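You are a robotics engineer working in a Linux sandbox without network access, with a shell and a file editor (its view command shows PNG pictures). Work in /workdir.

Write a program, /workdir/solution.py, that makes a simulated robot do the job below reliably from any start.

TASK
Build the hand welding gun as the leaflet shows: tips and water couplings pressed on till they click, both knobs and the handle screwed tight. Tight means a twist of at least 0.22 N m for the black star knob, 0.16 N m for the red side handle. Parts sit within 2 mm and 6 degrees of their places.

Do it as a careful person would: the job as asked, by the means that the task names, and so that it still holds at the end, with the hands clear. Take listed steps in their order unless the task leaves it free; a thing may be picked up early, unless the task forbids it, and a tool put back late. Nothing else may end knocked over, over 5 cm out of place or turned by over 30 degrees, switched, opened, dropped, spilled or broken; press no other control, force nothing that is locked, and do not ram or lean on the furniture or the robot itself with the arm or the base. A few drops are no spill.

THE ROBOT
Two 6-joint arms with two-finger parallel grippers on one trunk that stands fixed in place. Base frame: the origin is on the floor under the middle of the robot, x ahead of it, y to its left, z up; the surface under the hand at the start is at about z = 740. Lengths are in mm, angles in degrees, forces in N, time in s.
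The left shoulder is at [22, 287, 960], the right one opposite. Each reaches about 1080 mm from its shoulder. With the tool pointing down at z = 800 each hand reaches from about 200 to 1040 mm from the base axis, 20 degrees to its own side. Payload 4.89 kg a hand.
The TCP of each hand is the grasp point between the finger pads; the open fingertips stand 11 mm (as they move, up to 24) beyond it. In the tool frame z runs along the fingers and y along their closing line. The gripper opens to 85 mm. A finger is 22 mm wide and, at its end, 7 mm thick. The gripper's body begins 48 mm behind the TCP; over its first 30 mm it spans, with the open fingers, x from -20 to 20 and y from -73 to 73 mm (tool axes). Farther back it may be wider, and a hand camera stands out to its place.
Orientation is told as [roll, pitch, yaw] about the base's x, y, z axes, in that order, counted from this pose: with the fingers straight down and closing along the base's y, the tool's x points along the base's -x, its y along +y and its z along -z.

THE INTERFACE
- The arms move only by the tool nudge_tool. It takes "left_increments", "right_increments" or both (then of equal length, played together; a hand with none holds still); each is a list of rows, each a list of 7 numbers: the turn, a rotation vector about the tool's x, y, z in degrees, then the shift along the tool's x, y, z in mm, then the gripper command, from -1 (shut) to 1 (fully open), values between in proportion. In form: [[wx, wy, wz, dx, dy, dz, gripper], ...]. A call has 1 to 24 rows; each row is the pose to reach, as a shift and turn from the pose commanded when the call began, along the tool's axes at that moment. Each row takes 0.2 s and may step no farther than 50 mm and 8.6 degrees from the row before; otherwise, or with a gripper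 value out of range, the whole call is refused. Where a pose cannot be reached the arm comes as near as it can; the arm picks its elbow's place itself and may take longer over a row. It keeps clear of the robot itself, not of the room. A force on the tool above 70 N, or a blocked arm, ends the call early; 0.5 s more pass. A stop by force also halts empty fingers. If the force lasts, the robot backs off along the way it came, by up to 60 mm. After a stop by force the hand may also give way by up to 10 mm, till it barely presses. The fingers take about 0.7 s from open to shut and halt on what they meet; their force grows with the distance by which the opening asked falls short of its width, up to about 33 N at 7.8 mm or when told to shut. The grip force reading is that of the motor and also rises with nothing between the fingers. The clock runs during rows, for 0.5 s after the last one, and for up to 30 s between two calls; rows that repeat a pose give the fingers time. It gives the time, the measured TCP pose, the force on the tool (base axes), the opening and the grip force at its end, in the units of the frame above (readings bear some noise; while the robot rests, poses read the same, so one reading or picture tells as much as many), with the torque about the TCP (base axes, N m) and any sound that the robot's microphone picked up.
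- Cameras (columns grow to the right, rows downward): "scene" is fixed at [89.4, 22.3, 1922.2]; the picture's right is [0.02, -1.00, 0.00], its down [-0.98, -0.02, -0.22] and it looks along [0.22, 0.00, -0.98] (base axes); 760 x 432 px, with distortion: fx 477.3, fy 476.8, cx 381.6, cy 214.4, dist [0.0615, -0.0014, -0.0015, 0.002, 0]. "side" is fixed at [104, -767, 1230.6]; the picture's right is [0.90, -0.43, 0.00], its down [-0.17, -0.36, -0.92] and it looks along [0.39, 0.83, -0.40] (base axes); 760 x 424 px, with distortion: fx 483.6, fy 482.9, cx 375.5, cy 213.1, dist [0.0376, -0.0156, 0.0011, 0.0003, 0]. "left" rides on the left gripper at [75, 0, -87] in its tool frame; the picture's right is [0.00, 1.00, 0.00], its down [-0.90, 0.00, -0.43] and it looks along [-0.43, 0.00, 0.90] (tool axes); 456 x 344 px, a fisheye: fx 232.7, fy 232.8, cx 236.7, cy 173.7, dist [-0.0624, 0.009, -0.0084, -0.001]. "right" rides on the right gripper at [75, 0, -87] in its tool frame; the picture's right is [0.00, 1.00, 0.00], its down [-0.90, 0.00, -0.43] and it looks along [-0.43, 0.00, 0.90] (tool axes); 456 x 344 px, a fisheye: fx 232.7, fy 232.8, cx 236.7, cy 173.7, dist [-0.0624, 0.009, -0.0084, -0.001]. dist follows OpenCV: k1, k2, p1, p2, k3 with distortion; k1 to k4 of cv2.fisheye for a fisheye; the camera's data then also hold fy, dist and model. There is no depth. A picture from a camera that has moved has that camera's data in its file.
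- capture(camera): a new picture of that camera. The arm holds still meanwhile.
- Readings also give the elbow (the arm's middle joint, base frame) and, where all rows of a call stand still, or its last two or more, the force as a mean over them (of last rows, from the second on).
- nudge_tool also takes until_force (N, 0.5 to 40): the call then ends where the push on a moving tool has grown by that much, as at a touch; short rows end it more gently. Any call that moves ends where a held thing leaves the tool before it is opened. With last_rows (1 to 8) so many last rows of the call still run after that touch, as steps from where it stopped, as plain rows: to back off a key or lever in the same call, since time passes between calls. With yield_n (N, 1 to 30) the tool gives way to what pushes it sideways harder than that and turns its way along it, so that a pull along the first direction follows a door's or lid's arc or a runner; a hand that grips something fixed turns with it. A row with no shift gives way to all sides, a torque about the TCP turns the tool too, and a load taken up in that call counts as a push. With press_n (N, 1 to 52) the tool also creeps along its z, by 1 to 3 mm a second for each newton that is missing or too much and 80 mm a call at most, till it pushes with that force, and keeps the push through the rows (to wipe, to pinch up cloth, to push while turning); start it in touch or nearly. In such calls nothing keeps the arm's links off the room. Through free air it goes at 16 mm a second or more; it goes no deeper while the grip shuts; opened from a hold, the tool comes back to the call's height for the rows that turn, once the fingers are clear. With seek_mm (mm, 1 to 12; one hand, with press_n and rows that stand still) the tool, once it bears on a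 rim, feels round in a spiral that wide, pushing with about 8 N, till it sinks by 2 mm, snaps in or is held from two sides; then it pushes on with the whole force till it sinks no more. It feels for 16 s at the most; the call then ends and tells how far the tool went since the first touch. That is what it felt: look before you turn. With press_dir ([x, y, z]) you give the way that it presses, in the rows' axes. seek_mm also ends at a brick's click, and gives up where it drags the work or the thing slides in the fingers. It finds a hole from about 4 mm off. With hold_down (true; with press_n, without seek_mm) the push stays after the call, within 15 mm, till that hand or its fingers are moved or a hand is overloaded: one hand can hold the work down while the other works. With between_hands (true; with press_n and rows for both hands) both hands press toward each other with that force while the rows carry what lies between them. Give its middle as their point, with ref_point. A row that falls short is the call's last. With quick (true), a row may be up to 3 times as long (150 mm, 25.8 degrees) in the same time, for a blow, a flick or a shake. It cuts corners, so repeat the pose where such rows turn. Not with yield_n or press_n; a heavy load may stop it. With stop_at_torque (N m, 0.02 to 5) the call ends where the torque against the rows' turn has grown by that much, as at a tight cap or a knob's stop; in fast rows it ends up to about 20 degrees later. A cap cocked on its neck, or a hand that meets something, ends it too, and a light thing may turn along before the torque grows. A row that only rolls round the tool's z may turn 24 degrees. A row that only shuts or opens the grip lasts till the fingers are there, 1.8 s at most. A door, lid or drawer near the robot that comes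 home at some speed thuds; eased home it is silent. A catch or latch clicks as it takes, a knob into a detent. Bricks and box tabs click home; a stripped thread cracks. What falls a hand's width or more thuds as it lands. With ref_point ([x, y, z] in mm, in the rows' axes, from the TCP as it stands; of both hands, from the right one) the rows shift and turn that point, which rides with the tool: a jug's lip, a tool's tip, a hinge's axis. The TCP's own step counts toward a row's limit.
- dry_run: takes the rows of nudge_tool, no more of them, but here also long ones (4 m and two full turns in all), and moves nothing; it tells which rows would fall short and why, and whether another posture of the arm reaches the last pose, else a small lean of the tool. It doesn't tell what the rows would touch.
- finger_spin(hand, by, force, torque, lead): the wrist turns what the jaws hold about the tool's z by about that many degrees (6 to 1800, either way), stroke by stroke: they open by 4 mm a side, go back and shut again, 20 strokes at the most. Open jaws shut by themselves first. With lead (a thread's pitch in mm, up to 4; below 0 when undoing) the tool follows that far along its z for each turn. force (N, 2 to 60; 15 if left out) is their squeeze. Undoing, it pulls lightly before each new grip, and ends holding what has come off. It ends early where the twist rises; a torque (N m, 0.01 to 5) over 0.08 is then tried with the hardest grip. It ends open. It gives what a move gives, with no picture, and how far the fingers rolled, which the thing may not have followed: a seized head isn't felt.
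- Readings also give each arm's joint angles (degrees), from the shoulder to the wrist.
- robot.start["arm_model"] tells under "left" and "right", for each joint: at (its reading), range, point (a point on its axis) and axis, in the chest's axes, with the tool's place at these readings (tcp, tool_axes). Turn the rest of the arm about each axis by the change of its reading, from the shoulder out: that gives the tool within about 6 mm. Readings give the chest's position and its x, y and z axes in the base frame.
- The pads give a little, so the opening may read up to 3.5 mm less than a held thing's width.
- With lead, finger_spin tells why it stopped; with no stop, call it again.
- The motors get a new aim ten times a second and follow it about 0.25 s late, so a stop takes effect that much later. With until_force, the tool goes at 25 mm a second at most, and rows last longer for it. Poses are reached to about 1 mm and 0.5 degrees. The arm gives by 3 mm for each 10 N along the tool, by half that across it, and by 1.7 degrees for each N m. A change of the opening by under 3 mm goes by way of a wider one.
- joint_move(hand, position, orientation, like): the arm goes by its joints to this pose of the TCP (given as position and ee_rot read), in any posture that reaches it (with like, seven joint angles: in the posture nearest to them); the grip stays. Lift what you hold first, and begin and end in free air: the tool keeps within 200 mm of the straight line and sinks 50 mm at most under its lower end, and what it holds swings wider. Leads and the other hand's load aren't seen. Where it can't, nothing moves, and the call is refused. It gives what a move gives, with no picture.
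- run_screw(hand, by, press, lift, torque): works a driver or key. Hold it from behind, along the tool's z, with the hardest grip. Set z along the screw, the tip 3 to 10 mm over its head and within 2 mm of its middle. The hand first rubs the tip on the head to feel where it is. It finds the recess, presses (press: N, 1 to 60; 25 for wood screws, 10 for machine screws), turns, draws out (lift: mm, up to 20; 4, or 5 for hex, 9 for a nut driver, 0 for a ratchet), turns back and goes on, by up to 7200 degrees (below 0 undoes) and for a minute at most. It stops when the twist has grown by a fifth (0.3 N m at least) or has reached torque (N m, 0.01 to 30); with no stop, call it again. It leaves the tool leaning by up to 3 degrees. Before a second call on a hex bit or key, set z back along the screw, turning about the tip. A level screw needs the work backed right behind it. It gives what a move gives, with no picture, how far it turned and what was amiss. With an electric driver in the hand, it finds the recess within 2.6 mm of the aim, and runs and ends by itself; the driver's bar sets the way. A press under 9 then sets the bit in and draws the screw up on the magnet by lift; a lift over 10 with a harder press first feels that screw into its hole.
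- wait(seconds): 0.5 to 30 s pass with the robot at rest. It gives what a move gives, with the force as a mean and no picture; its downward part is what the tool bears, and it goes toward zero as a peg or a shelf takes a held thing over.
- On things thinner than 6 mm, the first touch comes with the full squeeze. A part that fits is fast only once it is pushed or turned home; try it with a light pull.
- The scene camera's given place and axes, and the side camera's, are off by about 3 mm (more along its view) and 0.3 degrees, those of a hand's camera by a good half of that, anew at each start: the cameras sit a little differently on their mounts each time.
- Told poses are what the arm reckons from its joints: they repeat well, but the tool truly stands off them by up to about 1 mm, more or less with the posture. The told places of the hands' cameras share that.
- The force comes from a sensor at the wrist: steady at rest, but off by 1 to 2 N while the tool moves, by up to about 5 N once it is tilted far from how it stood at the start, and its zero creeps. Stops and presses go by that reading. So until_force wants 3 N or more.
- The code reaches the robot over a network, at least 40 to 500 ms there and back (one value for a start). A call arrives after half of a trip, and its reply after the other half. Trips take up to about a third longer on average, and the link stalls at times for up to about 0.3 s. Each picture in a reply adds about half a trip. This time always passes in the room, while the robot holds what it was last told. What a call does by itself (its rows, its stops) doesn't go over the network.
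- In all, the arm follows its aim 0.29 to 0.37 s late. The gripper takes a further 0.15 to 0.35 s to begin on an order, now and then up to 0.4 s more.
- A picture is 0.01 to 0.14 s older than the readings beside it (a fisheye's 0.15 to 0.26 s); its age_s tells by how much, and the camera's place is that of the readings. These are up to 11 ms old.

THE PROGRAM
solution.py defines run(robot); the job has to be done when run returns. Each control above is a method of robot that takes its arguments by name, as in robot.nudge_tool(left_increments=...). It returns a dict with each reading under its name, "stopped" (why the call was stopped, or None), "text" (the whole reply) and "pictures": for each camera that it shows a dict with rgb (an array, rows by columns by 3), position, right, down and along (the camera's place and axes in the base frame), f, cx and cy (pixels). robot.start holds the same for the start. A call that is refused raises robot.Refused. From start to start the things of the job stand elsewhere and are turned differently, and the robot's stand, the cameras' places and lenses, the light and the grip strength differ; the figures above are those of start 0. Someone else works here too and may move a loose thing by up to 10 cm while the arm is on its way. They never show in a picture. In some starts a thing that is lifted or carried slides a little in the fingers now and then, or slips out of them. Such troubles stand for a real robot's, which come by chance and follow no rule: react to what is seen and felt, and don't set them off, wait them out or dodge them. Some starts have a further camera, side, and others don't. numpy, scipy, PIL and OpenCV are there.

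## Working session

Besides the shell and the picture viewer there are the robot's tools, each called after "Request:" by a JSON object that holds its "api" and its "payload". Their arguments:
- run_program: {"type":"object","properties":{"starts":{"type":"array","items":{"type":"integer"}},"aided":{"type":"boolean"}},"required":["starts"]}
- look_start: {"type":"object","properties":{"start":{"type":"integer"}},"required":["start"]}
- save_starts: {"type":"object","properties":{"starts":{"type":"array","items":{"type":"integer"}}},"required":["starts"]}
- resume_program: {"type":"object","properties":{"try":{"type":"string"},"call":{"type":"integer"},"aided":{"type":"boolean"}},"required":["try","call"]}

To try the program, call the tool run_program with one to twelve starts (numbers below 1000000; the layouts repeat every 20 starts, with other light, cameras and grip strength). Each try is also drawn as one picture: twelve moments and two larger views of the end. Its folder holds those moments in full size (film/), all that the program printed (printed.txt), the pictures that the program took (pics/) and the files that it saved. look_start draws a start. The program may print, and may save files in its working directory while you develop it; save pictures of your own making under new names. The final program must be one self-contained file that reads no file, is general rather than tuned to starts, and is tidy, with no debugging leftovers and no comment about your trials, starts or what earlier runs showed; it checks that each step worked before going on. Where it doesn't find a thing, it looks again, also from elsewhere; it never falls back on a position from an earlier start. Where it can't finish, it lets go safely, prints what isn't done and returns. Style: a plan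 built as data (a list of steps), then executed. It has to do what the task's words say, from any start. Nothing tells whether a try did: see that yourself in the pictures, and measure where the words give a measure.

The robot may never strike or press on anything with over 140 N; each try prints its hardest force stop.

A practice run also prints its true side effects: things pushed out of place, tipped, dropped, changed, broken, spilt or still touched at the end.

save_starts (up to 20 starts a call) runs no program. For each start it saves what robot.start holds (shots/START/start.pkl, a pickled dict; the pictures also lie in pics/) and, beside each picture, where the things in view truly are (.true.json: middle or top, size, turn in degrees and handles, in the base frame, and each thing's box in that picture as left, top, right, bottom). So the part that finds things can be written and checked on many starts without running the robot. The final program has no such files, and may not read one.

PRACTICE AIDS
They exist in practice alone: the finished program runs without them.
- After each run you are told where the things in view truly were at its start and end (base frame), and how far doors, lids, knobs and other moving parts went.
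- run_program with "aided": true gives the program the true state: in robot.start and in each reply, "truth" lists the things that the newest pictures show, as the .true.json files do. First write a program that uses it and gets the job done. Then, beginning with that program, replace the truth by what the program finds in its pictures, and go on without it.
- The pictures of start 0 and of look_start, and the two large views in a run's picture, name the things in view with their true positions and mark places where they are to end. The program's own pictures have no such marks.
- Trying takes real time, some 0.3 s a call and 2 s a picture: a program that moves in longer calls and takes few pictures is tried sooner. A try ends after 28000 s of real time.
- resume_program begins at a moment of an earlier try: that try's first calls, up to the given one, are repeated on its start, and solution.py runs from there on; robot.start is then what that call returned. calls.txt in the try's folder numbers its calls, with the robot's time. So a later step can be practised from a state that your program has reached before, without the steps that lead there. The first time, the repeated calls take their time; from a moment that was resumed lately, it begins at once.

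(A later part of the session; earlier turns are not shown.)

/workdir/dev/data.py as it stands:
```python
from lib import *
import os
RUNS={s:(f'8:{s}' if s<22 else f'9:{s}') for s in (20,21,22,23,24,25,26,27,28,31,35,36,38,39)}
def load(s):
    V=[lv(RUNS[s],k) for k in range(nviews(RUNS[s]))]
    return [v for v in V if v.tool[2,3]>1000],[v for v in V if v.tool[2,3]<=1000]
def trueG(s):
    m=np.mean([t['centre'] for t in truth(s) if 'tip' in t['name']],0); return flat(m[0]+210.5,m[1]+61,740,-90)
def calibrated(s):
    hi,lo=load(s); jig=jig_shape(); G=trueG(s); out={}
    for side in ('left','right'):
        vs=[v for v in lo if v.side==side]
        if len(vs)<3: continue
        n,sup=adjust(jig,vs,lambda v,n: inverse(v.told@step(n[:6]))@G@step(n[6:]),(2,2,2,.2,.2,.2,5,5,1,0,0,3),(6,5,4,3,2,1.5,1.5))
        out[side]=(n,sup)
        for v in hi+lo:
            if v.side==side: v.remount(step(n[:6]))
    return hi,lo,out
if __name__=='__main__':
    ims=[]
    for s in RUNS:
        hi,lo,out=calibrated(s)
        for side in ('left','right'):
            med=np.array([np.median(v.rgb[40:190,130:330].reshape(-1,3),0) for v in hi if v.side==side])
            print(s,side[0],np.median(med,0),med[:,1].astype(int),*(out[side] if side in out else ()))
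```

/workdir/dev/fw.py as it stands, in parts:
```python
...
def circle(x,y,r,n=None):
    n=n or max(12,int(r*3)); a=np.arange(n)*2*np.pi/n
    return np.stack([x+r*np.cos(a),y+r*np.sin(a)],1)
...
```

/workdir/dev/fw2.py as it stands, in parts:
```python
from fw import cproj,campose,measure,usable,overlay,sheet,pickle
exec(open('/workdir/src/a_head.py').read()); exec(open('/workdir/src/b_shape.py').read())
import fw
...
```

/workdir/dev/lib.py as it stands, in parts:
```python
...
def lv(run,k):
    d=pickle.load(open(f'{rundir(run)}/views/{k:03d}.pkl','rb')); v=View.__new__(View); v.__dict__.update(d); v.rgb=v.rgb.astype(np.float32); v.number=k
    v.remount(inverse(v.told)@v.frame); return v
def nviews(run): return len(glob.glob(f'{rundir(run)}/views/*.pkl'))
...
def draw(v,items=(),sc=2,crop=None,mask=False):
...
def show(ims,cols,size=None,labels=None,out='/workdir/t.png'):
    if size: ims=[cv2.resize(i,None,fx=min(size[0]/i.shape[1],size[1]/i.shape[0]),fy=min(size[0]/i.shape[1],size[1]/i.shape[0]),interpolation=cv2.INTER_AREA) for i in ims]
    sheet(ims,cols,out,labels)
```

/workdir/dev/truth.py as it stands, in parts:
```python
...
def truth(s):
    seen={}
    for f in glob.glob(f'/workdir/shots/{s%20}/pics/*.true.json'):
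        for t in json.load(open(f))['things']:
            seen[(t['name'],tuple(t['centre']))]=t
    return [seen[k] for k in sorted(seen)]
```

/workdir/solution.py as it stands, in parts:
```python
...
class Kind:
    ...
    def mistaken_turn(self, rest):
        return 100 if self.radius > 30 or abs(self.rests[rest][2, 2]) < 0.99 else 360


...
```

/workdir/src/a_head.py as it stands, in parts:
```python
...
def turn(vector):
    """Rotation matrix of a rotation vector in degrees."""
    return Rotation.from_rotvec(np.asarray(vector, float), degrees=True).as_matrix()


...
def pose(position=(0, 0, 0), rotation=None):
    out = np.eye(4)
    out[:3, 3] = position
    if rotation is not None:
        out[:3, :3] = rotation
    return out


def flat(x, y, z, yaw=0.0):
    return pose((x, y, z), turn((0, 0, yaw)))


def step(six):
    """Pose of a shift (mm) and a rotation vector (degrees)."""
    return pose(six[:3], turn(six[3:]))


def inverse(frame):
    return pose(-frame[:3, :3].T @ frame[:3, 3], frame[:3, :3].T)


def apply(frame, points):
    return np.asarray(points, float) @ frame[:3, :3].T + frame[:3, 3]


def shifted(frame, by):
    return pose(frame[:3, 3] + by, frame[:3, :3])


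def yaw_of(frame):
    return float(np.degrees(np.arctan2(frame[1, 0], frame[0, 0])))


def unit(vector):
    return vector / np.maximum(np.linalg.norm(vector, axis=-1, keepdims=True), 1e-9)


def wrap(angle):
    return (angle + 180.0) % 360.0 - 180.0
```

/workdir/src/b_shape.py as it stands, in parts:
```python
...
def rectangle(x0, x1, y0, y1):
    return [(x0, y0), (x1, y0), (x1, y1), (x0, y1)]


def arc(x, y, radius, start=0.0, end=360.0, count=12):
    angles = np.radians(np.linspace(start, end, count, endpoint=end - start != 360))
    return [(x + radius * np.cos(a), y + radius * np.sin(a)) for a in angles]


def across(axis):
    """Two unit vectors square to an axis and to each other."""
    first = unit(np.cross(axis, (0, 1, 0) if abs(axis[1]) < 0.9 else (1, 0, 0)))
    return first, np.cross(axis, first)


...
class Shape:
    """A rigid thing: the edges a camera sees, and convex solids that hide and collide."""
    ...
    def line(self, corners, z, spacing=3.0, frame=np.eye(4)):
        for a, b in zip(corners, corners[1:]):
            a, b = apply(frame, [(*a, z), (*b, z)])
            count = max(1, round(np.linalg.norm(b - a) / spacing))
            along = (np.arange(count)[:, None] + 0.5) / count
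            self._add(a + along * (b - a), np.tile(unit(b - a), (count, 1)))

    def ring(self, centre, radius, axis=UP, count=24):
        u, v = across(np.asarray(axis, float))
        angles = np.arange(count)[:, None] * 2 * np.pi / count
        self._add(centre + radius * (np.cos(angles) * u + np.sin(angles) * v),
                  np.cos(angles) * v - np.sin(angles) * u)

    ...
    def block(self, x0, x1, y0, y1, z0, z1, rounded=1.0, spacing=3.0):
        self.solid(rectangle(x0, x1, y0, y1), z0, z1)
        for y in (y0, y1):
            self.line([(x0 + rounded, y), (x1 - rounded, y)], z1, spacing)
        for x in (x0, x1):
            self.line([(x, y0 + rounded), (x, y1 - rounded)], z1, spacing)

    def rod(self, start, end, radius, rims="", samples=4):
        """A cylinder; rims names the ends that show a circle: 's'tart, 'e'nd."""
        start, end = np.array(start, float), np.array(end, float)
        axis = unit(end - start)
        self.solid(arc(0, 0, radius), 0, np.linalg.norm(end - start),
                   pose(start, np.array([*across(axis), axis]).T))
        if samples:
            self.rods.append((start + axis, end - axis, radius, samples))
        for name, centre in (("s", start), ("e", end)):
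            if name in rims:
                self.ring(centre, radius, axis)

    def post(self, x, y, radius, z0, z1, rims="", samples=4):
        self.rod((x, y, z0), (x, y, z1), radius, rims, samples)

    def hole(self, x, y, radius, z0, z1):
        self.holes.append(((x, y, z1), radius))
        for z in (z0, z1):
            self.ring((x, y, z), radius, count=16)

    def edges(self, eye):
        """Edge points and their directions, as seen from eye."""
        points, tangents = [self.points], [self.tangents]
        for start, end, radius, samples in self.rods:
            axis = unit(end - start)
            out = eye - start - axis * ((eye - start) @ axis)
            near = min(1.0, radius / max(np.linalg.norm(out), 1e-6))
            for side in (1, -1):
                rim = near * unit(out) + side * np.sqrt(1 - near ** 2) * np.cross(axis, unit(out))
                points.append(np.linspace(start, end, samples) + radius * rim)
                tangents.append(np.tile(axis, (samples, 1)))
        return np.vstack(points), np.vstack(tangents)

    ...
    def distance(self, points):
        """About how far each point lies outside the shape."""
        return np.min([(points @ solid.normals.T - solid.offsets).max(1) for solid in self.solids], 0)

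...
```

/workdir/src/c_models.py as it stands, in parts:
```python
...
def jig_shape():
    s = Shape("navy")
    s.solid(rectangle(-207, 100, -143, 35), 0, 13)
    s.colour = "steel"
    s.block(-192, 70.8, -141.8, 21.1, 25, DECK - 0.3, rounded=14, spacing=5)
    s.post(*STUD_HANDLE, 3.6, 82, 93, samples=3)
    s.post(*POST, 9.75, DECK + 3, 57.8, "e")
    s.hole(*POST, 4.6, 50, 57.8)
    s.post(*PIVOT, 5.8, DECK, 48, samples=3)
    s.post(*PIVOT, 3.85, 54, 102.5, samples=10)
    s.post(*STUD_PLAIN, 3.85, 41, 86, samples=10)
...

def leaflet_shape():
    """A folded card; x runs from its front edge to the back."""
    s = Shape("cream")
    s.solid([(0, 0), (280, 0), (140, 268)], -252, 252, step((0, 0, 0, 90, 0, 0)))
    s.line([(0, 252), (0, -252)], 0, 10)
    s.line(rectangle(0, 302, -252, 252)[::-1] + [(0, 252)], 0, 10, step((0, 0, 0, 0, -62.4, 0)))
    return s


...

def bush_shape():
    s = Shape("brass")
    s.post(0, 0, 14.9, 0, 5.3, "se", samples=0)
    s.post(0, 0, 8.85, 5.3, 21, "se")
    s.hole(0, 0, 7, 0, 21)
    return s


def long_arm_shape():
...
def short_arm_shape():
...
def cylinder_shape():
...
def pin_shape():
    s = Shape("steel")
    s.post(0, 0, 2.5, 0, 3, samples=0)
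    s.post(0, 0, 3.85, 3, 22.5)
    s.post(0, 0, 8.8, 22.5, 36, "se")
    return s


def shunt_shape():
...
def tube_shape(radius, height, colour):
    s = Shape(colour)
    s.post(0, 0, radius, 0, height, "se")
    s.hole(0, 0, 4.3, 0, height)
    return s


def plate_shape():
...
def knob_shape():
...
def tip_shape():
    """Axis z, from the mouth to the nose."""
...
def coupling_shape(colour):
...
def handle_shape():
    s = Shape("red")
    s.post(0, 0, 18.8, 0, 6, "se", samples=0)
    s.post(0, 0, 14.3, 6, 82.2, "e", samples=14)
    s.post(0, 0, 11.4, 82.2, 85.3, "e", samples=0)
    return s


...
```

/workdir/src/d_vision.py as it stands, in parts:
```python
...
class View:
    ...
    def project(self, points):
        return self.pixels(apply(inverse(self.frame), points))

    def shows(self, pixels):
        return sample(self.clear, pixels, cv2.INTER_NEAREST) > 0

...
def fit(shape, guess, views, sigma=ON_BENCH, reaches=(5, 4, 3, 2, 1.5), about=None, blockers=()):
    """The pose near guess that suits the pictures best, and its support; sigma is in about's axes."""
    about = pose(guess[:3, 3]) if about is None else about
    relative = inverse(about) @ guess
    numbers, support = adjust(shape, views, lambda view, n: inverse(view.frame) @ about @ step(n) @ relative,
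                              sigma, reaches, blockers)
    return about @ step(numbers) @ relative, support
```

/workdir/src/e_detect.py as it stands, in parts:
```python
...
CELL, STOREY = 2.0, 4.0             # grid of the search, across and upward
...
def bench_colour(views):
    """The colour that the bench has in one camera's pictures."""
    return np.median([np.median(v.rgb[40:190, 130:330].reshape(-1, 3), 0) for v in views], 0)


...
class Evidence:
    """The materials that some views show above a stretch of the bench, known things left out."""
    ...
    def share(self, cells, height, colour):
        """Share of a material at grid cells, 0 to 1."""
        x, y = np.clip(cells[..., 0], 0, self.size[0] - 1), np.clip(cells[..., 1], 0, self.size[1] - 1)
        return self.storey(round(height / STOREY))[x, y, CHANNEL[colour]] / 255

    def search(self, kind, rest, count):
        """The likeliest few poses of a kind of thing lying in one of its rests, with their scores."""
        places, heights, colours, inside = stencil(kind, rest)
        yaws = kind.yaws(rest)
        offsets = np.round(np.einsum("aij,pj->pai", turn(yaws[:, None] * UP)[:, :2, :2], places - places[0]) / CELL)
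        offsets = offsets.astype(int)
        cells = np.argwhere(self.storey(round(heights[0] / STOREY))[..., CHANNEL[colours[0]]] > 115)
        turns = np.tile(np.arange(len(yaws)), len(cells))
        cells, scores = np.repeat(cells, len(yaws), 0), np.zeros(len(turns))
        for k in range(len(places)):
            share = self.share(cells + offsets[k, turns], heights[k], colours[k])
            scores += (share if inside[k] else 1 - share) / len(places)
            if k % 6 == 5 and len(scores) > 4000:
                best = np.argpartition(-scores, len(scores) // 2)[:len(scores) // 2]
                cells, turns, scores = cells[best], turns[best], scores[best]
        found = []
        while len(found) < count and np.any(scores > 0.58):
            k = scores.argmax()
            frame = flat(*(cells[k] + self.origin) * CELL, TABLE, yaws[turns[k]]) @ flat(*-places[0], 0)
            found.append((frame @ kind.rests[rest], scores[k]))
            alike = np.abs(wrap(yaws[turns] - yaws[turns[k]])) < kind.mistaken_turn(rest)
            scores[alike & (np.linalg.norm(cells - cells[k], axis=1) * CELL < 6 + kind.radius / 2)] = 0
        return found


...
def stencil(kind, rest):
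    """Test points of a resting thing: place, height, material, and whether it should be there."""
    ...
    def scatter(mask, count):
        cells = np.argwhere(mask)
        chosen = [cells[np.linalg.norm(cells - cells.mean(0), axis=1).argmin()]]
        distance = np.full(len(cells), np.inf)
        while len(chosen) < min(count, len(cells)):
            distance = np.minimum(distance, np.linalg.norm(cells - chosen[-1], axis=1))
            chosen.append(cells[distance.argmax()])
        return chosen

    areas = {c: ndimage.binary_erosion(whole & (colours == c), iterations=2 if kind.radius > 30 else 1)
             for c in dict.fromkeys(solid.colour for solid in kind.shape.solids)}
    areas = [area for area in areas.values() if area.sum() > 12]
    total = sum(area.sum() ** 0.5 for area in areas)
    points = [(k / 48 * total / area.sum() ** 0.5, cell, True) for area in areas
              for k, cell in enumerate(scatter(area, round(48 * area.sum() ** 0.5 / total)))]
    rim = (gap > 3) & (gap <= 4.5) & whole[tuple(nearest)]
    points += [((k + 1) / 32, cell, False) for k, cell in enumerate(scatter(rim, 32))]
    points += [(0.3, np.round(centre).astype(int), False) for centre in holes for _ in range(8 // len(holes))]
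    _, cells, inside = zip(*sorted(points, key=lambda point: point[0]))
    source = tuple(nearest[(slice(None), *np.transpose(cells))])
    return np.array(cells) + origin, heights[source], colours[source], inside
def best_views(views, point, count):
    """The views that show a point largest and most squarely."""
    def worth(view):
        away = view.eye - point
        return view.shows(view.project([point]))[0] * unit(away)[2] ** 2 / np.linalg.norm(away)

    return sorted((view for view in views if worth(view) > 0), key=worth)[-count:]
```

View /workdir/t.png

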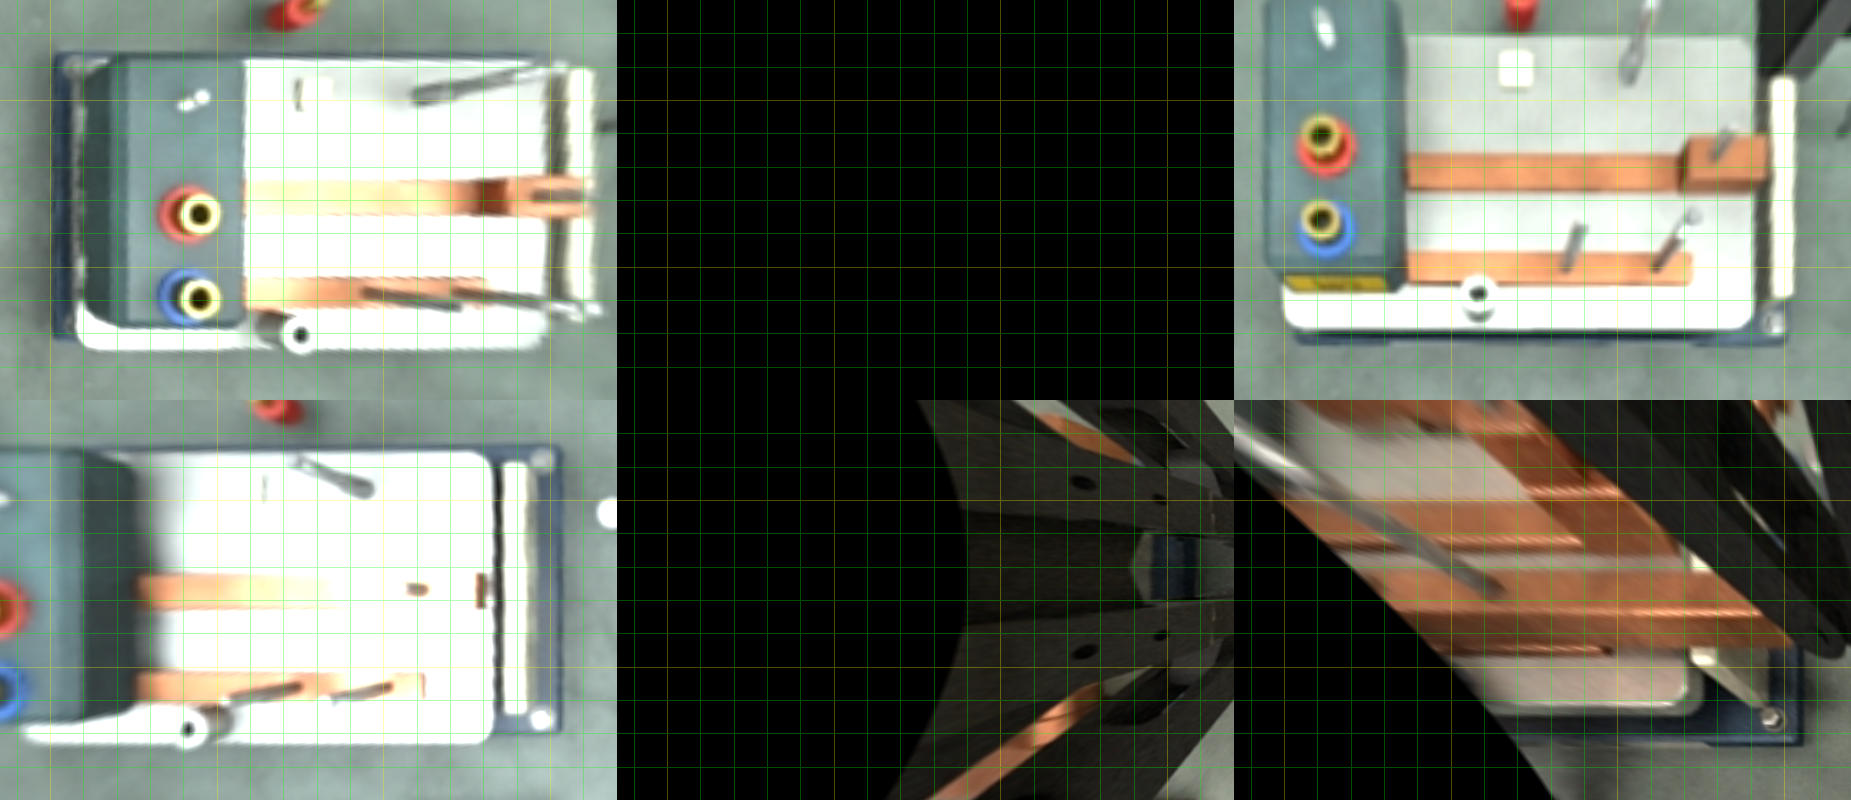

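```bash
cd /workdir; python3 - <<'E'
import re
p='src/c_models.py'; s=open(p).read()
s=s.replace("s.solid(rectangle(-207, 100, -143, 35), 0, 13)","s.solid(rectangle(-196, 108, -143, 31), 0, 14)")
a=s.index("def leaflet_shape"); b=s.index("def bush_shape")
s=s[:a]+'''def backdrop_shape():
    """The back of the bench and the wall, in the gun's frame: no place for a hand."""
    s = Shape("bench")
    s.solid(rectangle(-700, 700, 295, 450), 0, 260)
    s.solid(rectangle(-700, 700, 395, 450), 0, 900)
    return s


def leaflet_shape():
    """The leaning front of a folded card; x runs from its lower edge to the back."""
    s = Shape("cream")
    s.solid([(0, 0), (140, 0), (140, 268)], -252, 252, step((0, 0, 0, 90, 0, 0)))
    s.line(rectangle(0, 302, -252, 252) + [(0, -252)], 0, 10, step((0, 0, 0, 0, -62.4, 0)))
    return s


def rack_shape():
    s = Shape("cream")
    s.block(-87.5, 87.5, -20, 20, 0, 27, rounded=4)
    for x in (-66, -22, 22, 66):
        s.hole(x, 0, 5, 10, 27)
    return s


def tray_shape():
    s = Shape("cream")
    s.block(-18, 18, -45, 45, 0, 6.5, rounded=3)
    for y in (-22, 22):
        s.colour = "cream"
        s.solid(rectangle(-17, 17, y - 11, y + 11), 0, 11.4)
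        s.colour = "copper"
        s.solid(rectangle(-10, 10, y - 7, y + 7), 0, 11.5)
    return s


'''+s[b:]
open(p,'w').write(s)
E
cat > src/cc_kinds.py <<'E'


# ------------------------------------------------------------------ kinds of things

# A grip closes along the part's y on a point; depths tell how far the fingertips may pass that point.
Grip = namedtuple("Grip", "point width depths")


class Kind:
    """A sort of thing: its shape, the ways it can rest on the bench and where it can be gripped."""

    def __init__(self, name, shape, period=360, rests=((0, 0),), grips=()):
        self.name, self.shape, self.grips = name, shape, [Grip(*grip) for grip in grips]
        self.period = period        # turn about its z after which it looks the same; 0 if round
        corners = shape.corners()
        self.middle = (corners.min(0) + corners.max(0)) / 2
        self.radius = np.linalg.norm((corners - self.middle)[:, :2], axis=1).max()
        self.skin = np.vstack([corners, shape.points])
        self.rests = []
        for tilt, raised in rests:
            frame = step((0, 0, 0, 0, tilt, 0))
            self.rests.append(shifted(frame, (0, 0, raised - apply(frame, corners)[:, 2].min())))

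    def period_at(self, frame):
        """The turn about the vertical that leaves it looking the same when it lies like this."""
        return self.period if abs(frame[2, 2]) > 0.95 else 360

    def alike(self, frame):
        """The poses that cannot be told from this one."""
        period = self.period or (15 if abs(frame[2, 2]) > 0.95 else 180)
        return [frame @ flat(0, 0, 0, yaw) for yaw in range(0, 360, period)]


UPRIGHT, LYING, INVERTED = (0, 0), (90, 0), (180, 0)
JIG = Kind("jig", jig_shape())
BACKDROP = Kind("backdrop", backdrop_shape())
LEAFLET = Kind("leaflet", leaflet_shape())
RACK = Kind("rack", rack_shape(), 180)
TRAY = Kind("tray", tray_shape(), 180)
BUSH = Kind("flanged bush", bush_shape(), 0, [UPRIGHT, (111, 0), INVERTED], [((0, 0, 14), 17.7, (6, 4))])
LONG_ARM = Kind("long arm", long_arm_shape(), grips=[((x, 0, 10), 17.7, (7, 4)) for x in (34, 42)])
SHORT_ARM = Kind("short arm", short_arm_shape(), grips=[((x, 0, 10), 17.7, (7, 4)) for x in (25, 15, 35)])
CYLINDER = Kind("air cylinder", cylinder_shape(), grips=[((x, 0, 17), 30.5, (9, 5)) for x in (-6, -13, 1)])
PIN = Kind("clevis pin", pin_shape(), 0, [UPRIGHT, LYING, INVERTED], [((0, 0, 30), 17.8, (5, 3.5))])
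SHUNT = Kind("shunt", shunt_shape(), grips=[((4, 0, 9), 76.8, (6, 4)), ((4, 28.5, 9), 19.6, (6, 4)),
                                            ((4, -28.5, 9), 19.6, (6, 4))])
COLLAR = Kind("steel collar", tube_shape(9.9, 11.8, "steel"), 0, [UPRIGHT, LYING], [((0, 0, 7.5), 19.6, (4.5, 3))])
SPACER = Kind("nylon spacer", tube_shape(10.9, 26, "cream"), 0, [UPRIGHT, LYING], [((0, 0, 16), 21.8, (7, 4))])
PLATE = Kind("side plate", plate_shape(), grips=[((9, 0, 22), 12, (12, 6))])
KNOB = Kind("star knob", knob_shape(), 60, [UPRIGHT, INVERTED], [((0, 0, 14), 32.2, (7, 4))])
TIP = Kind("tip", tip_shape(), 0, [(90, 8), LYING, UPRIGHT], [((0, 0, 12), 15.8, (5, 3))])
HANDLE = Kind("side handle", handle_shape(), 0, [UPRIGHT, (93.4, 0)], [((0, 0, 68), 28.6, (12, 6))])
RED_COUPLING, BLUE_COUPLING = (
    Kind(colour + " coupling", coupling_shape(colour), 0, [UPRIGHT, LYING], [((0, 0, 21), 18.7, (6, 4))])
    for colour in ("red", "blue"))


class Thing:
    def __init__(self, kind, frame):
        self.kind, self.frame = kind, frame

    @property
    def middle(self):
        return apply(self.frame, self.kind.middle)

    def gap_to(self, other):
        """About how far apart two things are; below zero if they overlap."""
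        return min(a.kind.shape.distance(apply(inverse(a.frame) @ b.frame, np.vstack([b.kind.skin, b.kind.middle]))).min()
                   for a, b in ((self, other), (other, self)))
E
python3 - <<'E'
p='/workdir/src/e_detect.py'; s=open(p).read()
s=s.replace("""        yaws = kind.yaws(rest)
""","""        period = kind.period_at(kind.rests[rest])
        yaws = np.arange(-period / 2, period / 2, np.clip(250 / kind.radius, 2, 15)) if period else np.zeros(1)
        if kind is LEAFLET:
            yaws = yaws[np.abs(yaws) < 40]
""")
s=s.replace("""            alike = np.abs(wrap(yaws[turns] - yaws[turns[k]])) < kind.mistaken_turn(rest)
""","""            alike = (period < 360) | (np.abs(wrap(yaws[turns] - yaws[turns[k]])) < 100)
""")
s+='''

Sighting = namedtuple("Sighting", "merit thing")


def refit(thing, views, others, slack=4.0, reaches=(4, 3, 2, 1.5)):
    """A resting thing's pose as the views show it, and its support."""
    kind, middle = thing.kind, thing.middle
    blockers = [(other.kind.shape, other.frame) for other in others
                if np.linalg.norm(other.middle - middle) < other.kind.radius + kind.radius + 60]
    turning = slack * 100 / max(kind.radius, 30) if kind.period_at(thing.frame) else 0
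    return fit(kind.shape, thing.frame, views, (slack, slack, 0, 0, 0, turning), reaches, pose(middle), blockers)


def sightings(evidence, kind, count, known):
    """Candidates for a kind of thing, rated by both colour and outline."""
    found = []
    for rest in range(len(kind.rests)):
        for frame, score in evidence.search(kind, rest, count + 2):
            thing = Thing(kind, frame)
            views = best_views(evidence.views, thing.middle, 4)
            if kind.radius > 150:
                thing.frame, _ = refit(thing, views, known, 15, (12, 10, 8, 6, 5))
            thing.frame, support = refit(thing, views, known)
            found.append(Sighting((score - 0.45) * support, thing))
    return found


def find(views, bench, low, high, wanted, known):
    """The things of a list of kinds that the views show between two corners, beside the known ones."""
    wanted, found = list(wanted), []
    for smallest in (150, 30, 0):
        kinds = [kind for kind in dict.fromkeys(wanted) if kind.radius >= smallest]
        if not kinds:
            continue
        solid = known + found
        evidence = Evidence(views, bench, low, high, [thing for thing in solid if thing.kind is not TRAY])
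        candidates = [s for kind in kinds for s in sightings(evidence, kind, wanted.count(kind), solid)]
        for merit, thing in sorted(candidates, key=lambda sighting: -sighting.merit):
            if merit > 0.06 and thing.kind in wanted and all(
                    thing.gap_to(other) > -6 for other in known + found):
                thing.merit = merit
                wanted.remove(thing.kind)
                found.append(thing)
        wanted = [kind for kind in wanted if kind.radius < smallest]
    return found
'''
open(p,'w').write(s)
E
cd dev; cat > t10.py <<'E'
from data import *
import sys
PARTS=[BUSH,LONG_ARM,SHORT_ARM,CYLINDER,PIN,PIN,SHUNT,COLLAR,COLLAR,SPACER,SPACER,SPACER,PLATE,KNOB,KNOB,TIP,TIP,HANDLE,RED_COUPLING,BLUE_COUPLING]
NAME={'flanged bush':BUSH,'long copper arm':LONG_ARM,'short copper arm':SHORT_ARM,'air cylinder':CYLINDER,'clevis pin':PIN,'copper shunt':SHUNT,'steel collar':COLLAR,'nylon spacer':SPACER,'yellow side plate':PLATE,'black star knob':KNOB,'copper gun tip':TIP}
def inventory(s):
    hi,lo,out=calibrated(s)
    bench={side:bench_colour([v for v in hi if v.side==side]) for side in ('left','right')}
    jig,=find(hi,bench,(250,-500),(950,700),[JIG],[])
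    x,y=jig.frame[:2,3]
    leaf=find(hi,bench,(x,y-600),(x+400,y+600),[LEAFLET],[jig])
    known=[jig,Thing(BACKDROP,jig.frame)]+leaf
    return hi,known,find(hi,bench,(x-290,y-640),(x+295,y+640),[RACK,TRAY]+PARTS,known)
if __name__=='__main__':
  W={}
  for s in map(int,sys.argv[1:]) if sys.argv[1:] else RUNS:
    t0=time.time(); hi,known,found=inventory(s); G=trueG(s); o=[]
    for t in truth(s):
        d=min([np.linalg.norm(f.middle[:2]-t['centre'][:2]) for f in found if f.kind is NAME[t['name']]]+[999])
        if d>3.5: o.append(f"MISS {t['name']} {d:.0f}")
    print(s,f'{time.time()-t0:.0f}s',len(found),'jig',known[0].frame[:2,3]-G[:2,3],f'{known[0].merit:.2f}','leaf',*[f'{k.frame[:2,3]-G[:2,3]} {yaw_of(k.frame):.0f} {k.merit:.2f}' for k in known[2:]],o,[f'{f.kind.name[:7]} {f.merit:.2f}' for f in sorted(found,key=lambda f:f.merit)[:4]],[(f.kind.name,round(f.frame[2,2],1)) for f in found if f.frame[2,2]<.9 and f.kind is not TIP],[(f.frame[:3,2].round(1)[0],f.frame[2,3].round()) for f in sorted(found,key=lambda f:f.middle[1]) if f.kind is TIP],flush=True)
    W[s]=[(t.kind.name,t.frame) for t in known+found]
  if not sys.argv[1:]: pickle.dump(W,open('worlds.pkl','wb'))
E
OMP_NUM_THREADS=1 timeout 570 python3 t10.py 2>&1 | sed 's/np.float64//g'
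```

```text
20 16s 22 jig [-0.83 -0.29] 0.18 leaf [180.75  13.21] 1 0.11 ['MISS copper gun tip 8'] ['blue co 0.18', 'tip 0.18', 'tip 0.18', 'star kn 0.20'] [] [((-1.0), (748.0)), ((-1.0), (748.0))]
21 16s 21 jig [-0.52 -2.26] 0.17 leaf [172.81 178.29] 5 0.14 ['MISS clevis pin 434', 'MISS copper gun tip 683', 'MISS copper gun tip 649', 'MISS copper shunt 999'] ['tip 0.11', 'tip 0.12', 'blue co 0.15', 'star kn 0.17'] [('clevis pin', (-1.0))] [((0.0), (740.0)), ((1.0), (756.0))]
22 15s 22 jig [ -0.23 -11.11] 0.12 leaf [126.2  113.26] 4 0.11 [] ['blue co 0.17', 'tip 0.19', 'flanged 0.23', 'tip 0.23'] [] [((-1.0), (748.0)), ((-1.0), (748.0))]
23 17s 22 jig [-0.77 -7.24] 0.13 leaf [148.29  29.4 ] 2 0.16 ['MISS copper gun tip 4'] ['blue co 0.15', 'tip 0.15', 'flanged 0.16', 'star kn 0.20'] [] [((-1.0), (748.0)), ((0.0), (740.0))]
24 15s 22 jig [-0.78 -0.33] 0.19 leaf [162.52  86.96] -2 0.11 [] ['flanged 0.17', 'blue co 0.17', 'star kn 0.18', 'star kn 0.22'] [] [((-1.0), (756.0)), ((1.0), (748.0))]
Traceback (most recent call last):
  File "/workdir/dev/t10.py", line 16, in <module>
    t0=time.time(); hi,known,found=inventory(s); G=trueG(s); o=[]
                                   ~~~~~~~~~^^^
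  File "/workdir/dev/t10.py", line 8, in inventory
    jig,=find(hi,bench,(250,-500),(950,700),[JIG],[])
    ^^^^
ValueError: not enough values to unpack (expected 1, got 0)
```

```bash
cd /workdir/dev; cat > t11.py <<'E'
from data import *
ims=[]
for s in (21,22,25,38,39,35):
    hi,lo,out=calibrated(s); G=trueG(s); x,y=G[:2,3]
    bench={side:bench_colour([v for v in hi if v.side==side]) for side in ('left','right')}
    E=Evidence(hi,bench,(250,-500),(950,700))
    print(s,bench,[(P[:2,3]-G[:2,3],round(yaw_of(P)),round(sc,2)) for P,sc in E.search(JIG,0,2)],'true',refit(Thing(JIG,G),best_views(hi,apply(G,JIG.middle),4),[])[1])
    pl,h,c,ins=stencil(JIG,0)
    sh=[E.share(np.round(apply(G,(*p,0))[:2]/CELL).astype(int)-E.origin,hh,cc) for p,hh,cc in zip(pl,h,c)]
    print('   ',{(k,i):(sum(1 for b,j in zip(c,ins) if b==k and j==i),round(float(np.mean([a for a,b,j in zip(sh,c,ins) if b==k and j==i])),2)) for k,i in set(zip(c,ins))})
    v=best_views(hi,apply(G,JIG.middle),1)[0]; ims.append(draw(v,sc=1.4))
show(ims,3)
E
python3 t11.py | sed 's/np.float64//g;s/array//g;s/, dtype=float32//g'
```

```text
21 {'left': ([127. , 133. , 118.5]), 'right': ([116., 122., 108.])} [(([313.47, 196.26]), 98, (0.7)), (([  1., -24.]), -90, (0.68))] true 0.7720403671639361
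    {('brass', False): (4, 0.55), ('steel', False): (2, 0.52), ('blue', True): (1, 0.64), ('cream', True): (4, 0.92), ('red', True): (1, 0.69), ('copper', True): (8, 0.84), ('navy', True): (8, 0.59), ('teal', True): (9, 0.74), ('steel', True): (17, 0.78), ('navy', False): (32, 0.2)}
22 {'left': ([128.5, 128. , 116. ]), 'right': ([119., 126., 119.])} [(([  3., -24.]), -90, (0.7)), (([-30.7 ,  64.02]), -22, (0.66))] true 0.7080131074946359
    {('brass', False): (4, 0.11), ('steel', False): (2, 0.66), ('blue', True): (1, 0.78), ('cream', True): (4, 0.92), ('red', True): (1, 0.92), ('copper', True): (8, 0.82), ('navy', True): (8, 0.63), ('teal', True): (9, 0.9), ('steel', True): (17, 0.79), ('navy', False): (32, 0.25)}
25 {'left': ([ 96.5, 104. , 105.5]), 'right': ([110., 121., 119.])} [(([38.03,  3.74]), -82, (0.68)), (([ 259.5, -161. ]), -180, (0.67))] true 0.7312980355995196
    {('brass', False): (4, 0.31), ('steel', False): (2, 0.9), ('blue', True): (1, 0.84), ('cream', True): (4, 0.94), ('red', True): (1, 0.89), ('copper', True): (8, 0.8), ('navy', True): (8, 0.61), ('teal', True): (9, 0.85), ('steel', True): (17, 0.78), ('navy', False): (32, 0.19)}
38 {'left': ([135.5, 142. , 133. ]), 'right': ([142., 162., 156.])} [(([  2.5, -23. ]), -90, (0.68)), (([-76.48, -30.3 ]), -112, (0.67))] true 0.7377371503852377
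    {('brass', False): (4, 0.81), ('steel', False): (2, 0.59), ('blue', True): (1, 0.53), ('cream', True): (4, 0.9), ('red', True): (1, 0.66), ('copper', True): (8, 0.86), ('navy', True): (8, 0.6), ('teal', True): (9, 0.78), ('steel', True): (17, 0.82), ('navy', False): (32, 0.17)}
39 {'left': ([100. , 113.5, 109.5]), 'right': ([105., 115., 105.])} [(([  2.5, -23. ]), -90, (0.72)), (([34.82, 55.67]), -68, (0.65))] true 0.7116333138590154
    {('brass', False): (4, 0.5), ('steel', False): (2, 0.53), ('blue', True): (1, 0.48), ('cream', True): (4, 0.95), ('red', True): (1, 0.5), ('copper', True): (8, 0.81), ('navy', True): (8, 0.58), ('teal', True): (9, 0.79), ('steel', True): (17, 0.75), ('navy', False): (32, 0.21)}
35 {'left': ([120.5, 128. , 118.5]), 'right': ([111., 124., 116.])} [(([ 227.95, -122.82]), 148, (0.68)), (([34.88, 34.32]), -72, (0.67))] true 0.7311889835142882
    {('brass', False): (4, 0.82), ('steel', False): (2, 0.91), ('blue', True): (1, 0.6), ('cream', True): (4, 0.77), ('red', True): (1, 0.56), ('copper', True): (8, 0.72), ('navy', True): (8, 0.49), ('teal', True): (9, 0.73), ('steel', True): (17, 0.69), ('navy', False): (32, 0.22)}
```

View /workdir/t.png

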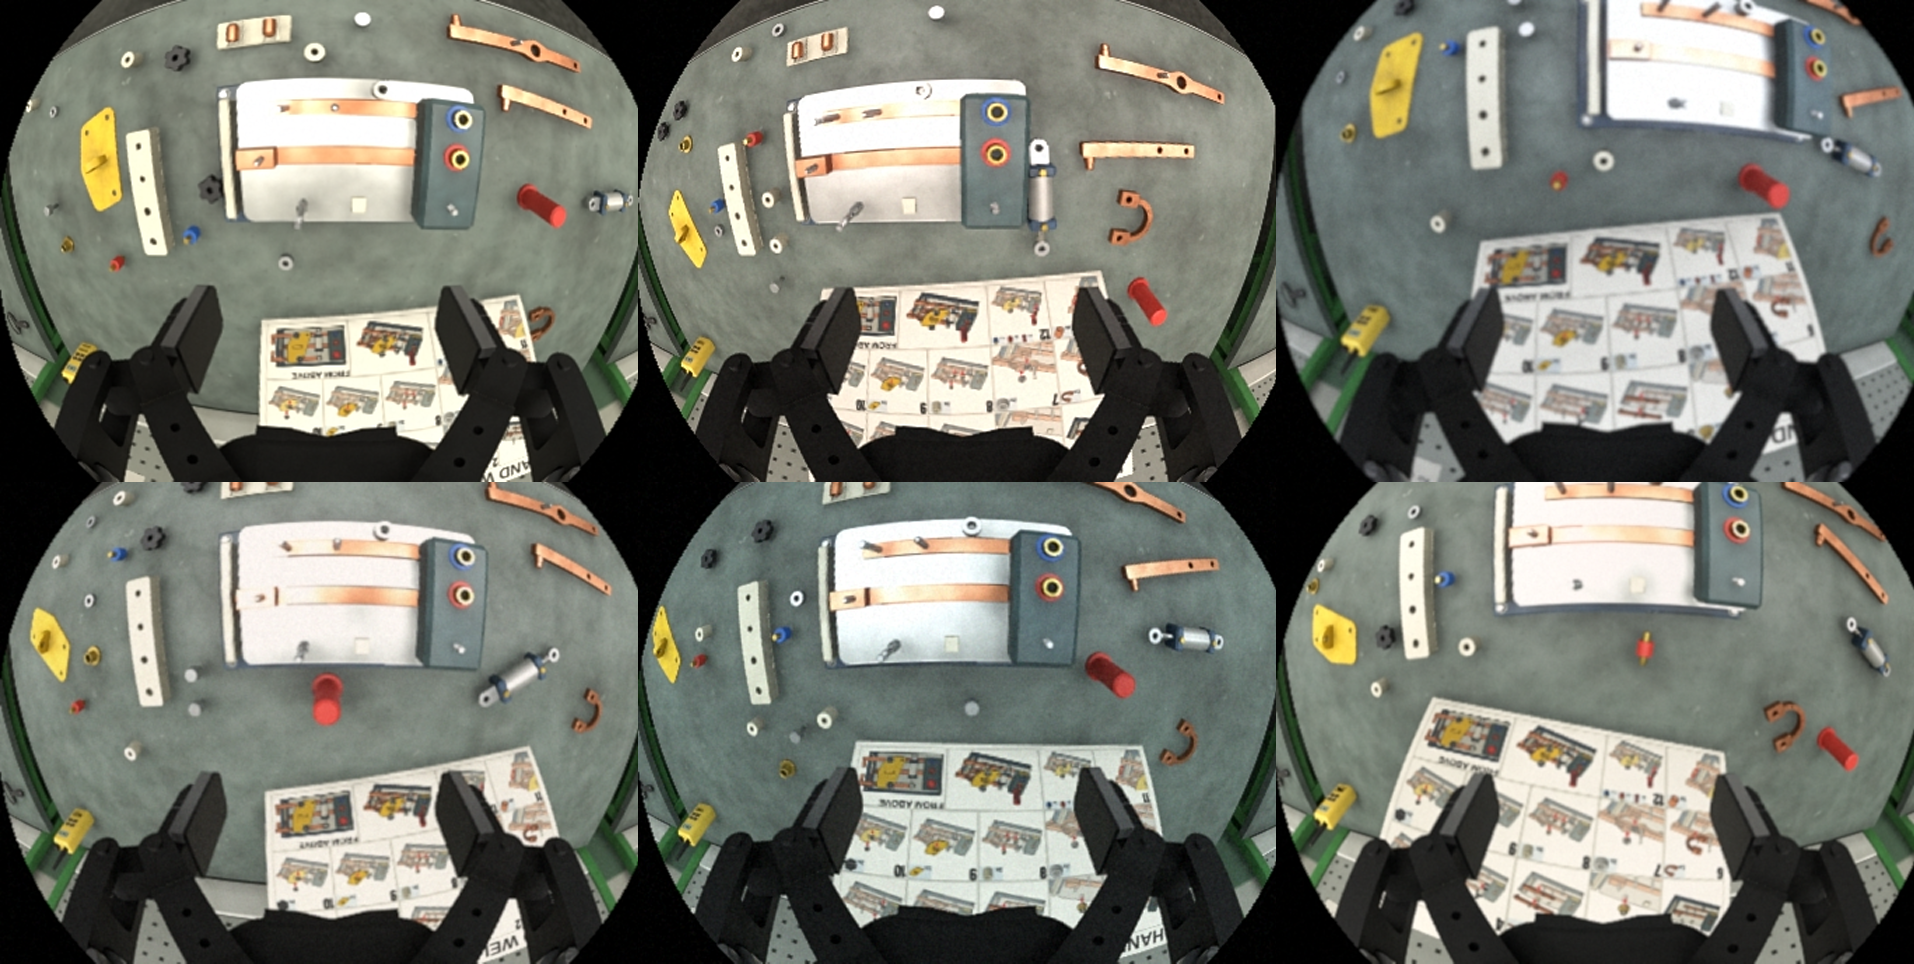

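```bash
cd /workdir; python3 - <<'E'
p='/workdir/src/e_detect.py'; s=open(p).read()
s=s.replace("""        chosen = [cells[np.linalg.norm(cells - cells.mean(0), axis=1).argmin()]]
""","""        chosen = [cells[ndimage.distance_transform_edt(mask)[mask].argmax()]]
""")
s=s.replace("""    areas = [area for area in areas.values() if area.sum() > 12]
""","""    areas = sorted((area for area in areas.values() if area.sum() > 12), key=lambda area: -area.sum())
""")
open(p,'w').write(s)
p='/workdir/src/b_shape.py'; s=open(p).read()
s=s.replace('''    def rod(self, start, end, radius, rims="", samples=4):
        """A cylinder; rims names the ends that show a circle: 's'tart, 'e'nd."""''','''    def rod(self, start, end, radius, rims="", samples=4, taper=0.0):
        """A cylinder, or a cone that narrows by taper; rims names the ends that show a circle."""''')
s=s.replace('''        self.solid(arc(0, 0, radius), 0, np.linalg.norm(end - start),
                   pose(start, np.array([*across(axis), axis]).T))
        if samples:
            self.rods.append((start + axis, end - axis, radius, samples))
        for name, centre in (("s", start), ("e", end)):
            if name in rims:
                self.ring(centre, radius, axis)

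    def post(self, x, y, radius, z0, z1, rims="", samples=4):
        self.rod((x, y, z0), (x, y, z1), radius, rims, samples)''','''        self.solid(arc(0, 0, radius - taper / 2), 0, np.linalg.norm(end - start),
                   pose(start, np.array([*across(axis), axis]).T))
        if samples:
            self.rods.append((start, end, radius, taper, samples))
        if "s" in rims:
            self.ring(start, radius, axis)
        if "e" in rims:
            self.ring(end, radius - taper, axis)

    def post(self, x, y, radius, z0, z1, rims="", samples=4, taper=0.0):
        self.rod((x, y, z0), (x, y, z1), radius, rims, samples, taper)''')
s=s.replace('''        for start, end, radius, samples in self.rods:''','''        for start, end, radius, taper, samples in self.rods:''')
s=s.replace('''                points.append(np.linspace(start, end, samples) + radius * rim)
                tangents.append(np.tile(axis, (samples, 1)))''','''                first, run = start + radius * rim, end - start - taper * rim
                points.append(first + (np.arange(samples)[:, None] + 0.5) / samples * run)
                tangents.append(np.tile(unit(run), (samples, 1)))''')
open(p,'w').write(s)
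E
cd dev; cat > t12.py <<'E'
from data import *
def leaf(w,sl,L):
    s=Shape('cream'); h,d=L*np.sin(np.radians(sl)),L*np.cos(np.radians(sl))
    s.solid([(0,0),(d,0),(d,h)],-w,w,step((0,0,0,90,0,0))); s.line(rectangle(0,L,-w,w)+[(0,-w)],0,10,step((0,0,0,0,-sl,0))); return s
ims=[]
for s in (20,21,22,39):
    hi,lo,out=calibrated(s); G=trueG(s); x,y=G[:2,3]
    bench={side:bench_colour([v for v in hi if v.side==side]) for side in ('left','right')}
    t,=find(hi,bench,(x,y-600),(x+400,y+600),[LEAFLET],[Thing(JIG,G)])
    vs=sorted(hi,key=lambda v:np.linalg.norm(v.eye[:2]-t.frame[:2,3]+(60,0)))[:8]
    r=[]
    for w in (190,200,210,220,230,240,252):
        for dy in (-40,0,40):
            Q,sup=fit(leaf(w,62.4,302),t.frame@pose((0,dy,0)),vs,(15,15,0,0,0,3),(10,8,6,4,3,2)); r.append((round(sup,2),w,Q))
    r.sort(key=lambda a:-a[0]); print(s,[(a,b) for a,b,_ in r[:5]],r[0][2][:2,3]-G[:2,3])
    for v in vs[:2]: ims.append(draw(v,[(leaf(r[0][1],62.4,302),r[0][2])],sc=2))
show(ims,4,size=(470,360))
E
python3 t12.py| sed 's/np.float64//g'
```

```text
20 [(0.47, 210), (0.44, 190), (0.43, 200), (0.42, 190), (0.41, 220)] [183.48 -27.03]
21 [(0.69, 210), (0.69, 210), (0.65, 200), (0.63, 190), (0.6, 190)] [177.38 134.14]
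22 [(0.56, 200), (0.55, 210), (0.52, 190), (0.52, 190), (0.49, 220)] [126.69 114.59]
39 [(0.58, 210), (0.54, 190), (0.53, 200), (0.5, 220), (0.48, 190)] [143.16 134.02]
```

View /workdir/t.png

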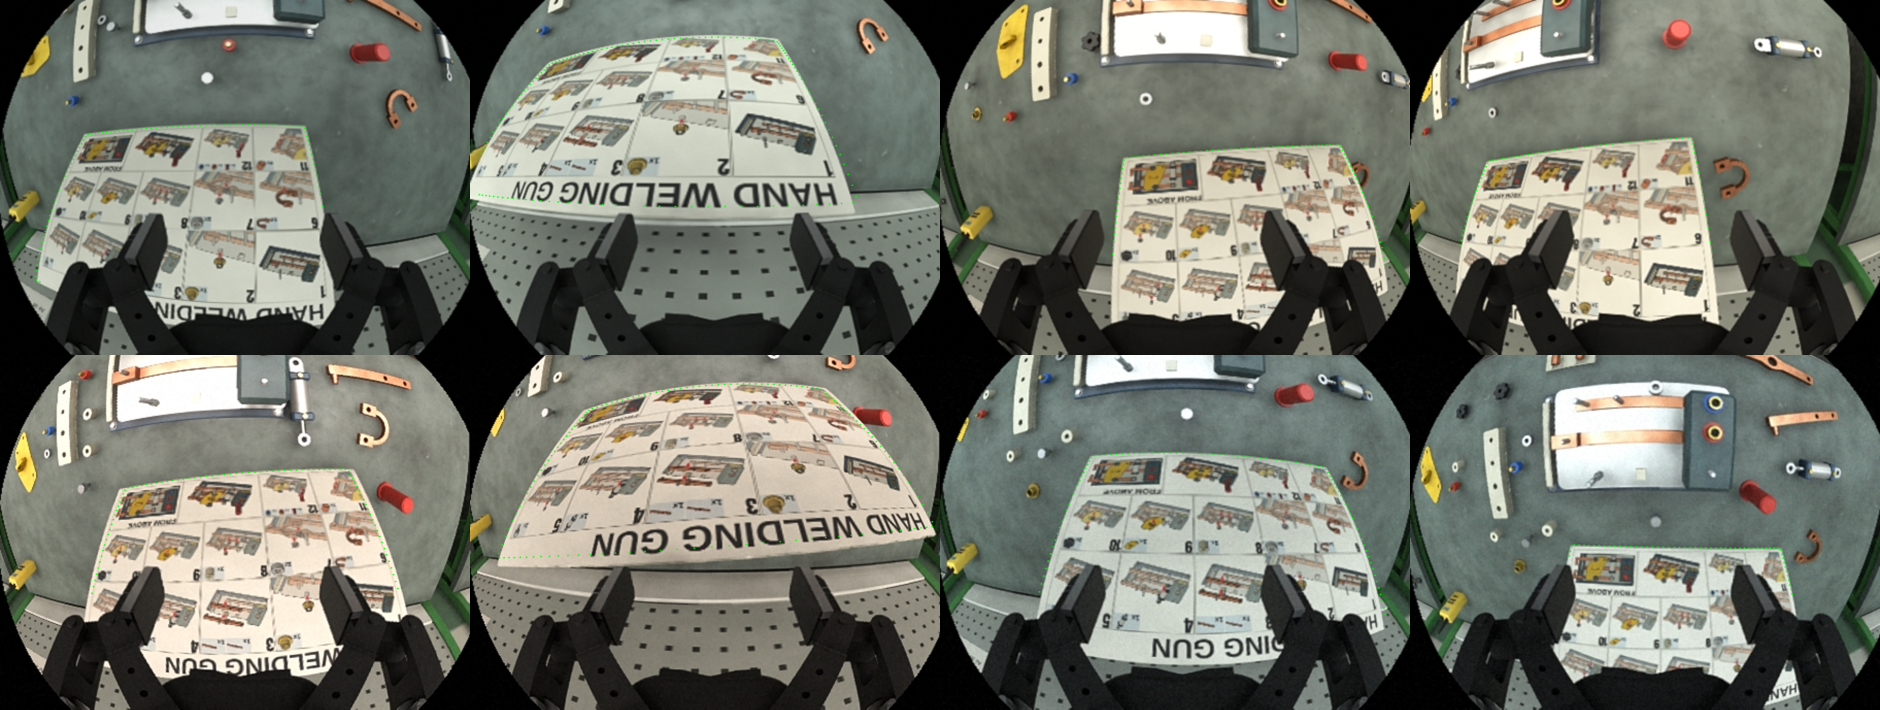

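```bash
cd /workdir/dev; cat > t12.py <<'E'
from data import *
def leaf(w,sl,L):
    s=Shape('cream'); h,d=L*np.sin(np.radians(sl)),L*np.cos(np.radians(sl))
    s.solid([(0,0),(d,0),(d,h)],-w,w,step((0,0,0,90,0,0))); s.line(rectangle(0,L,-w,w)+[(0,-w)],0,10,step((0,0,0,0,-sl,0))); return s
D=[]
for s,(dx,dy,yaw) in {20:(183,-27,1),21:(177,134,5),22:(127,114,4),39:(143,134,0)}.items():
    hi,lo,out=calibrated(s); G=trueG(s); P=flat(G[0,3]+dx,G[1,3]+dy,740,yaw)
    D.append((P,sorted(hi,key=lambda v:np.linalg.norm(v.eye[:2]-P[:2,3]-(60,0)))[:8]))
r=[]
for w in (206,210,213):
  for sl in (60,62,64):
    for L in (297,305,313):
        r.append((round(np.mean([fit(leaf(w,sl,L),P,vs,(15,15,0,0,0,3),(8,6,4,3,2))[1] for P,vs in D]),3),w,sl,L))
print(sorted(r)[::-1][:6])
V=[lv(10,k) for k in range(12,nviews(10))]
def tip(a,r2,L):
    s=Shape('copper'); s.post(0,0,7.9,0,a,'s',samples=6); s.post(0,0,7.9,a,L,'e',samples=3,taper=7.9-r2); return s
P=pose((285-11,131,756),turn((0,90,0))); c=np.array([285,131,756])
vs=sorted([v for v in V if v.shows(v.project(c+np.array([[0,0,0],[10,10,0],[-10,-10,0]]))).all()],key=lambda v:np.linalg.norm(v.eye-c))[:8]
r=[]
for a in (14,16,17.5,19):
  for r2 in (3,4,5):
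    for L in (22,23,24):
        Q,sup=fit(tip(a,r2,L),P,vs,(3,3,1,0,0,3),(3,2,1.5)); r.append((round(sup,3),a,r2,L,Q[:3,3]))
r.sort(key=lambda a:-a[0]); print(r[:5])
E
python3 t12.py| sed 's/np.float64//g'
```

```text
[((0.613), 213, 60, 305), ((0.593), 210, 60, 305), ((0.593), 206, 60, 305), ((0.59), 210, 62, 313), ((0.579), 210, 62, 297), ((0.577), 213, 60, 297)]
[(0.585, 17.5, 4, 22, array([275.21, 132.25, 756.64])), (0.585, 19, 3, 23, array([274.76, 131.7 , 755.34])), (0.584, 17.5, 5, 22, array([275.02, 132.09, 756.5 ])), (0.581, 17.5, 3, 23, array([274.71, 131.72, 755.28])), (0.58, 17.5, 4, 23, array([274.47, 132.19, 755.2 ]))]
```

```bash
cd /workdir/dev; python3 - <<'E'
s=open('t12.py').read()
s=s[:s.index('V=[lv(10')].replace("(206,210,213)","(210,215,220,225)").replace("(60,62,64)","(54,56,58,60)").replace("(297,305,313)","(297,305,315,325)")
open('t12.py','w').write(s)
E
python3 t12.py| sed 's/np.float64//g'
```

```text
[((0.6), 215, 60, 305), ((0.593), 210, 60, 305), ((0.554), 215, 60, 315), ((0.554), 215, 60, 297), ((0.554), 210, 60, 325), ((0.553), 210, 60, 315)]
```

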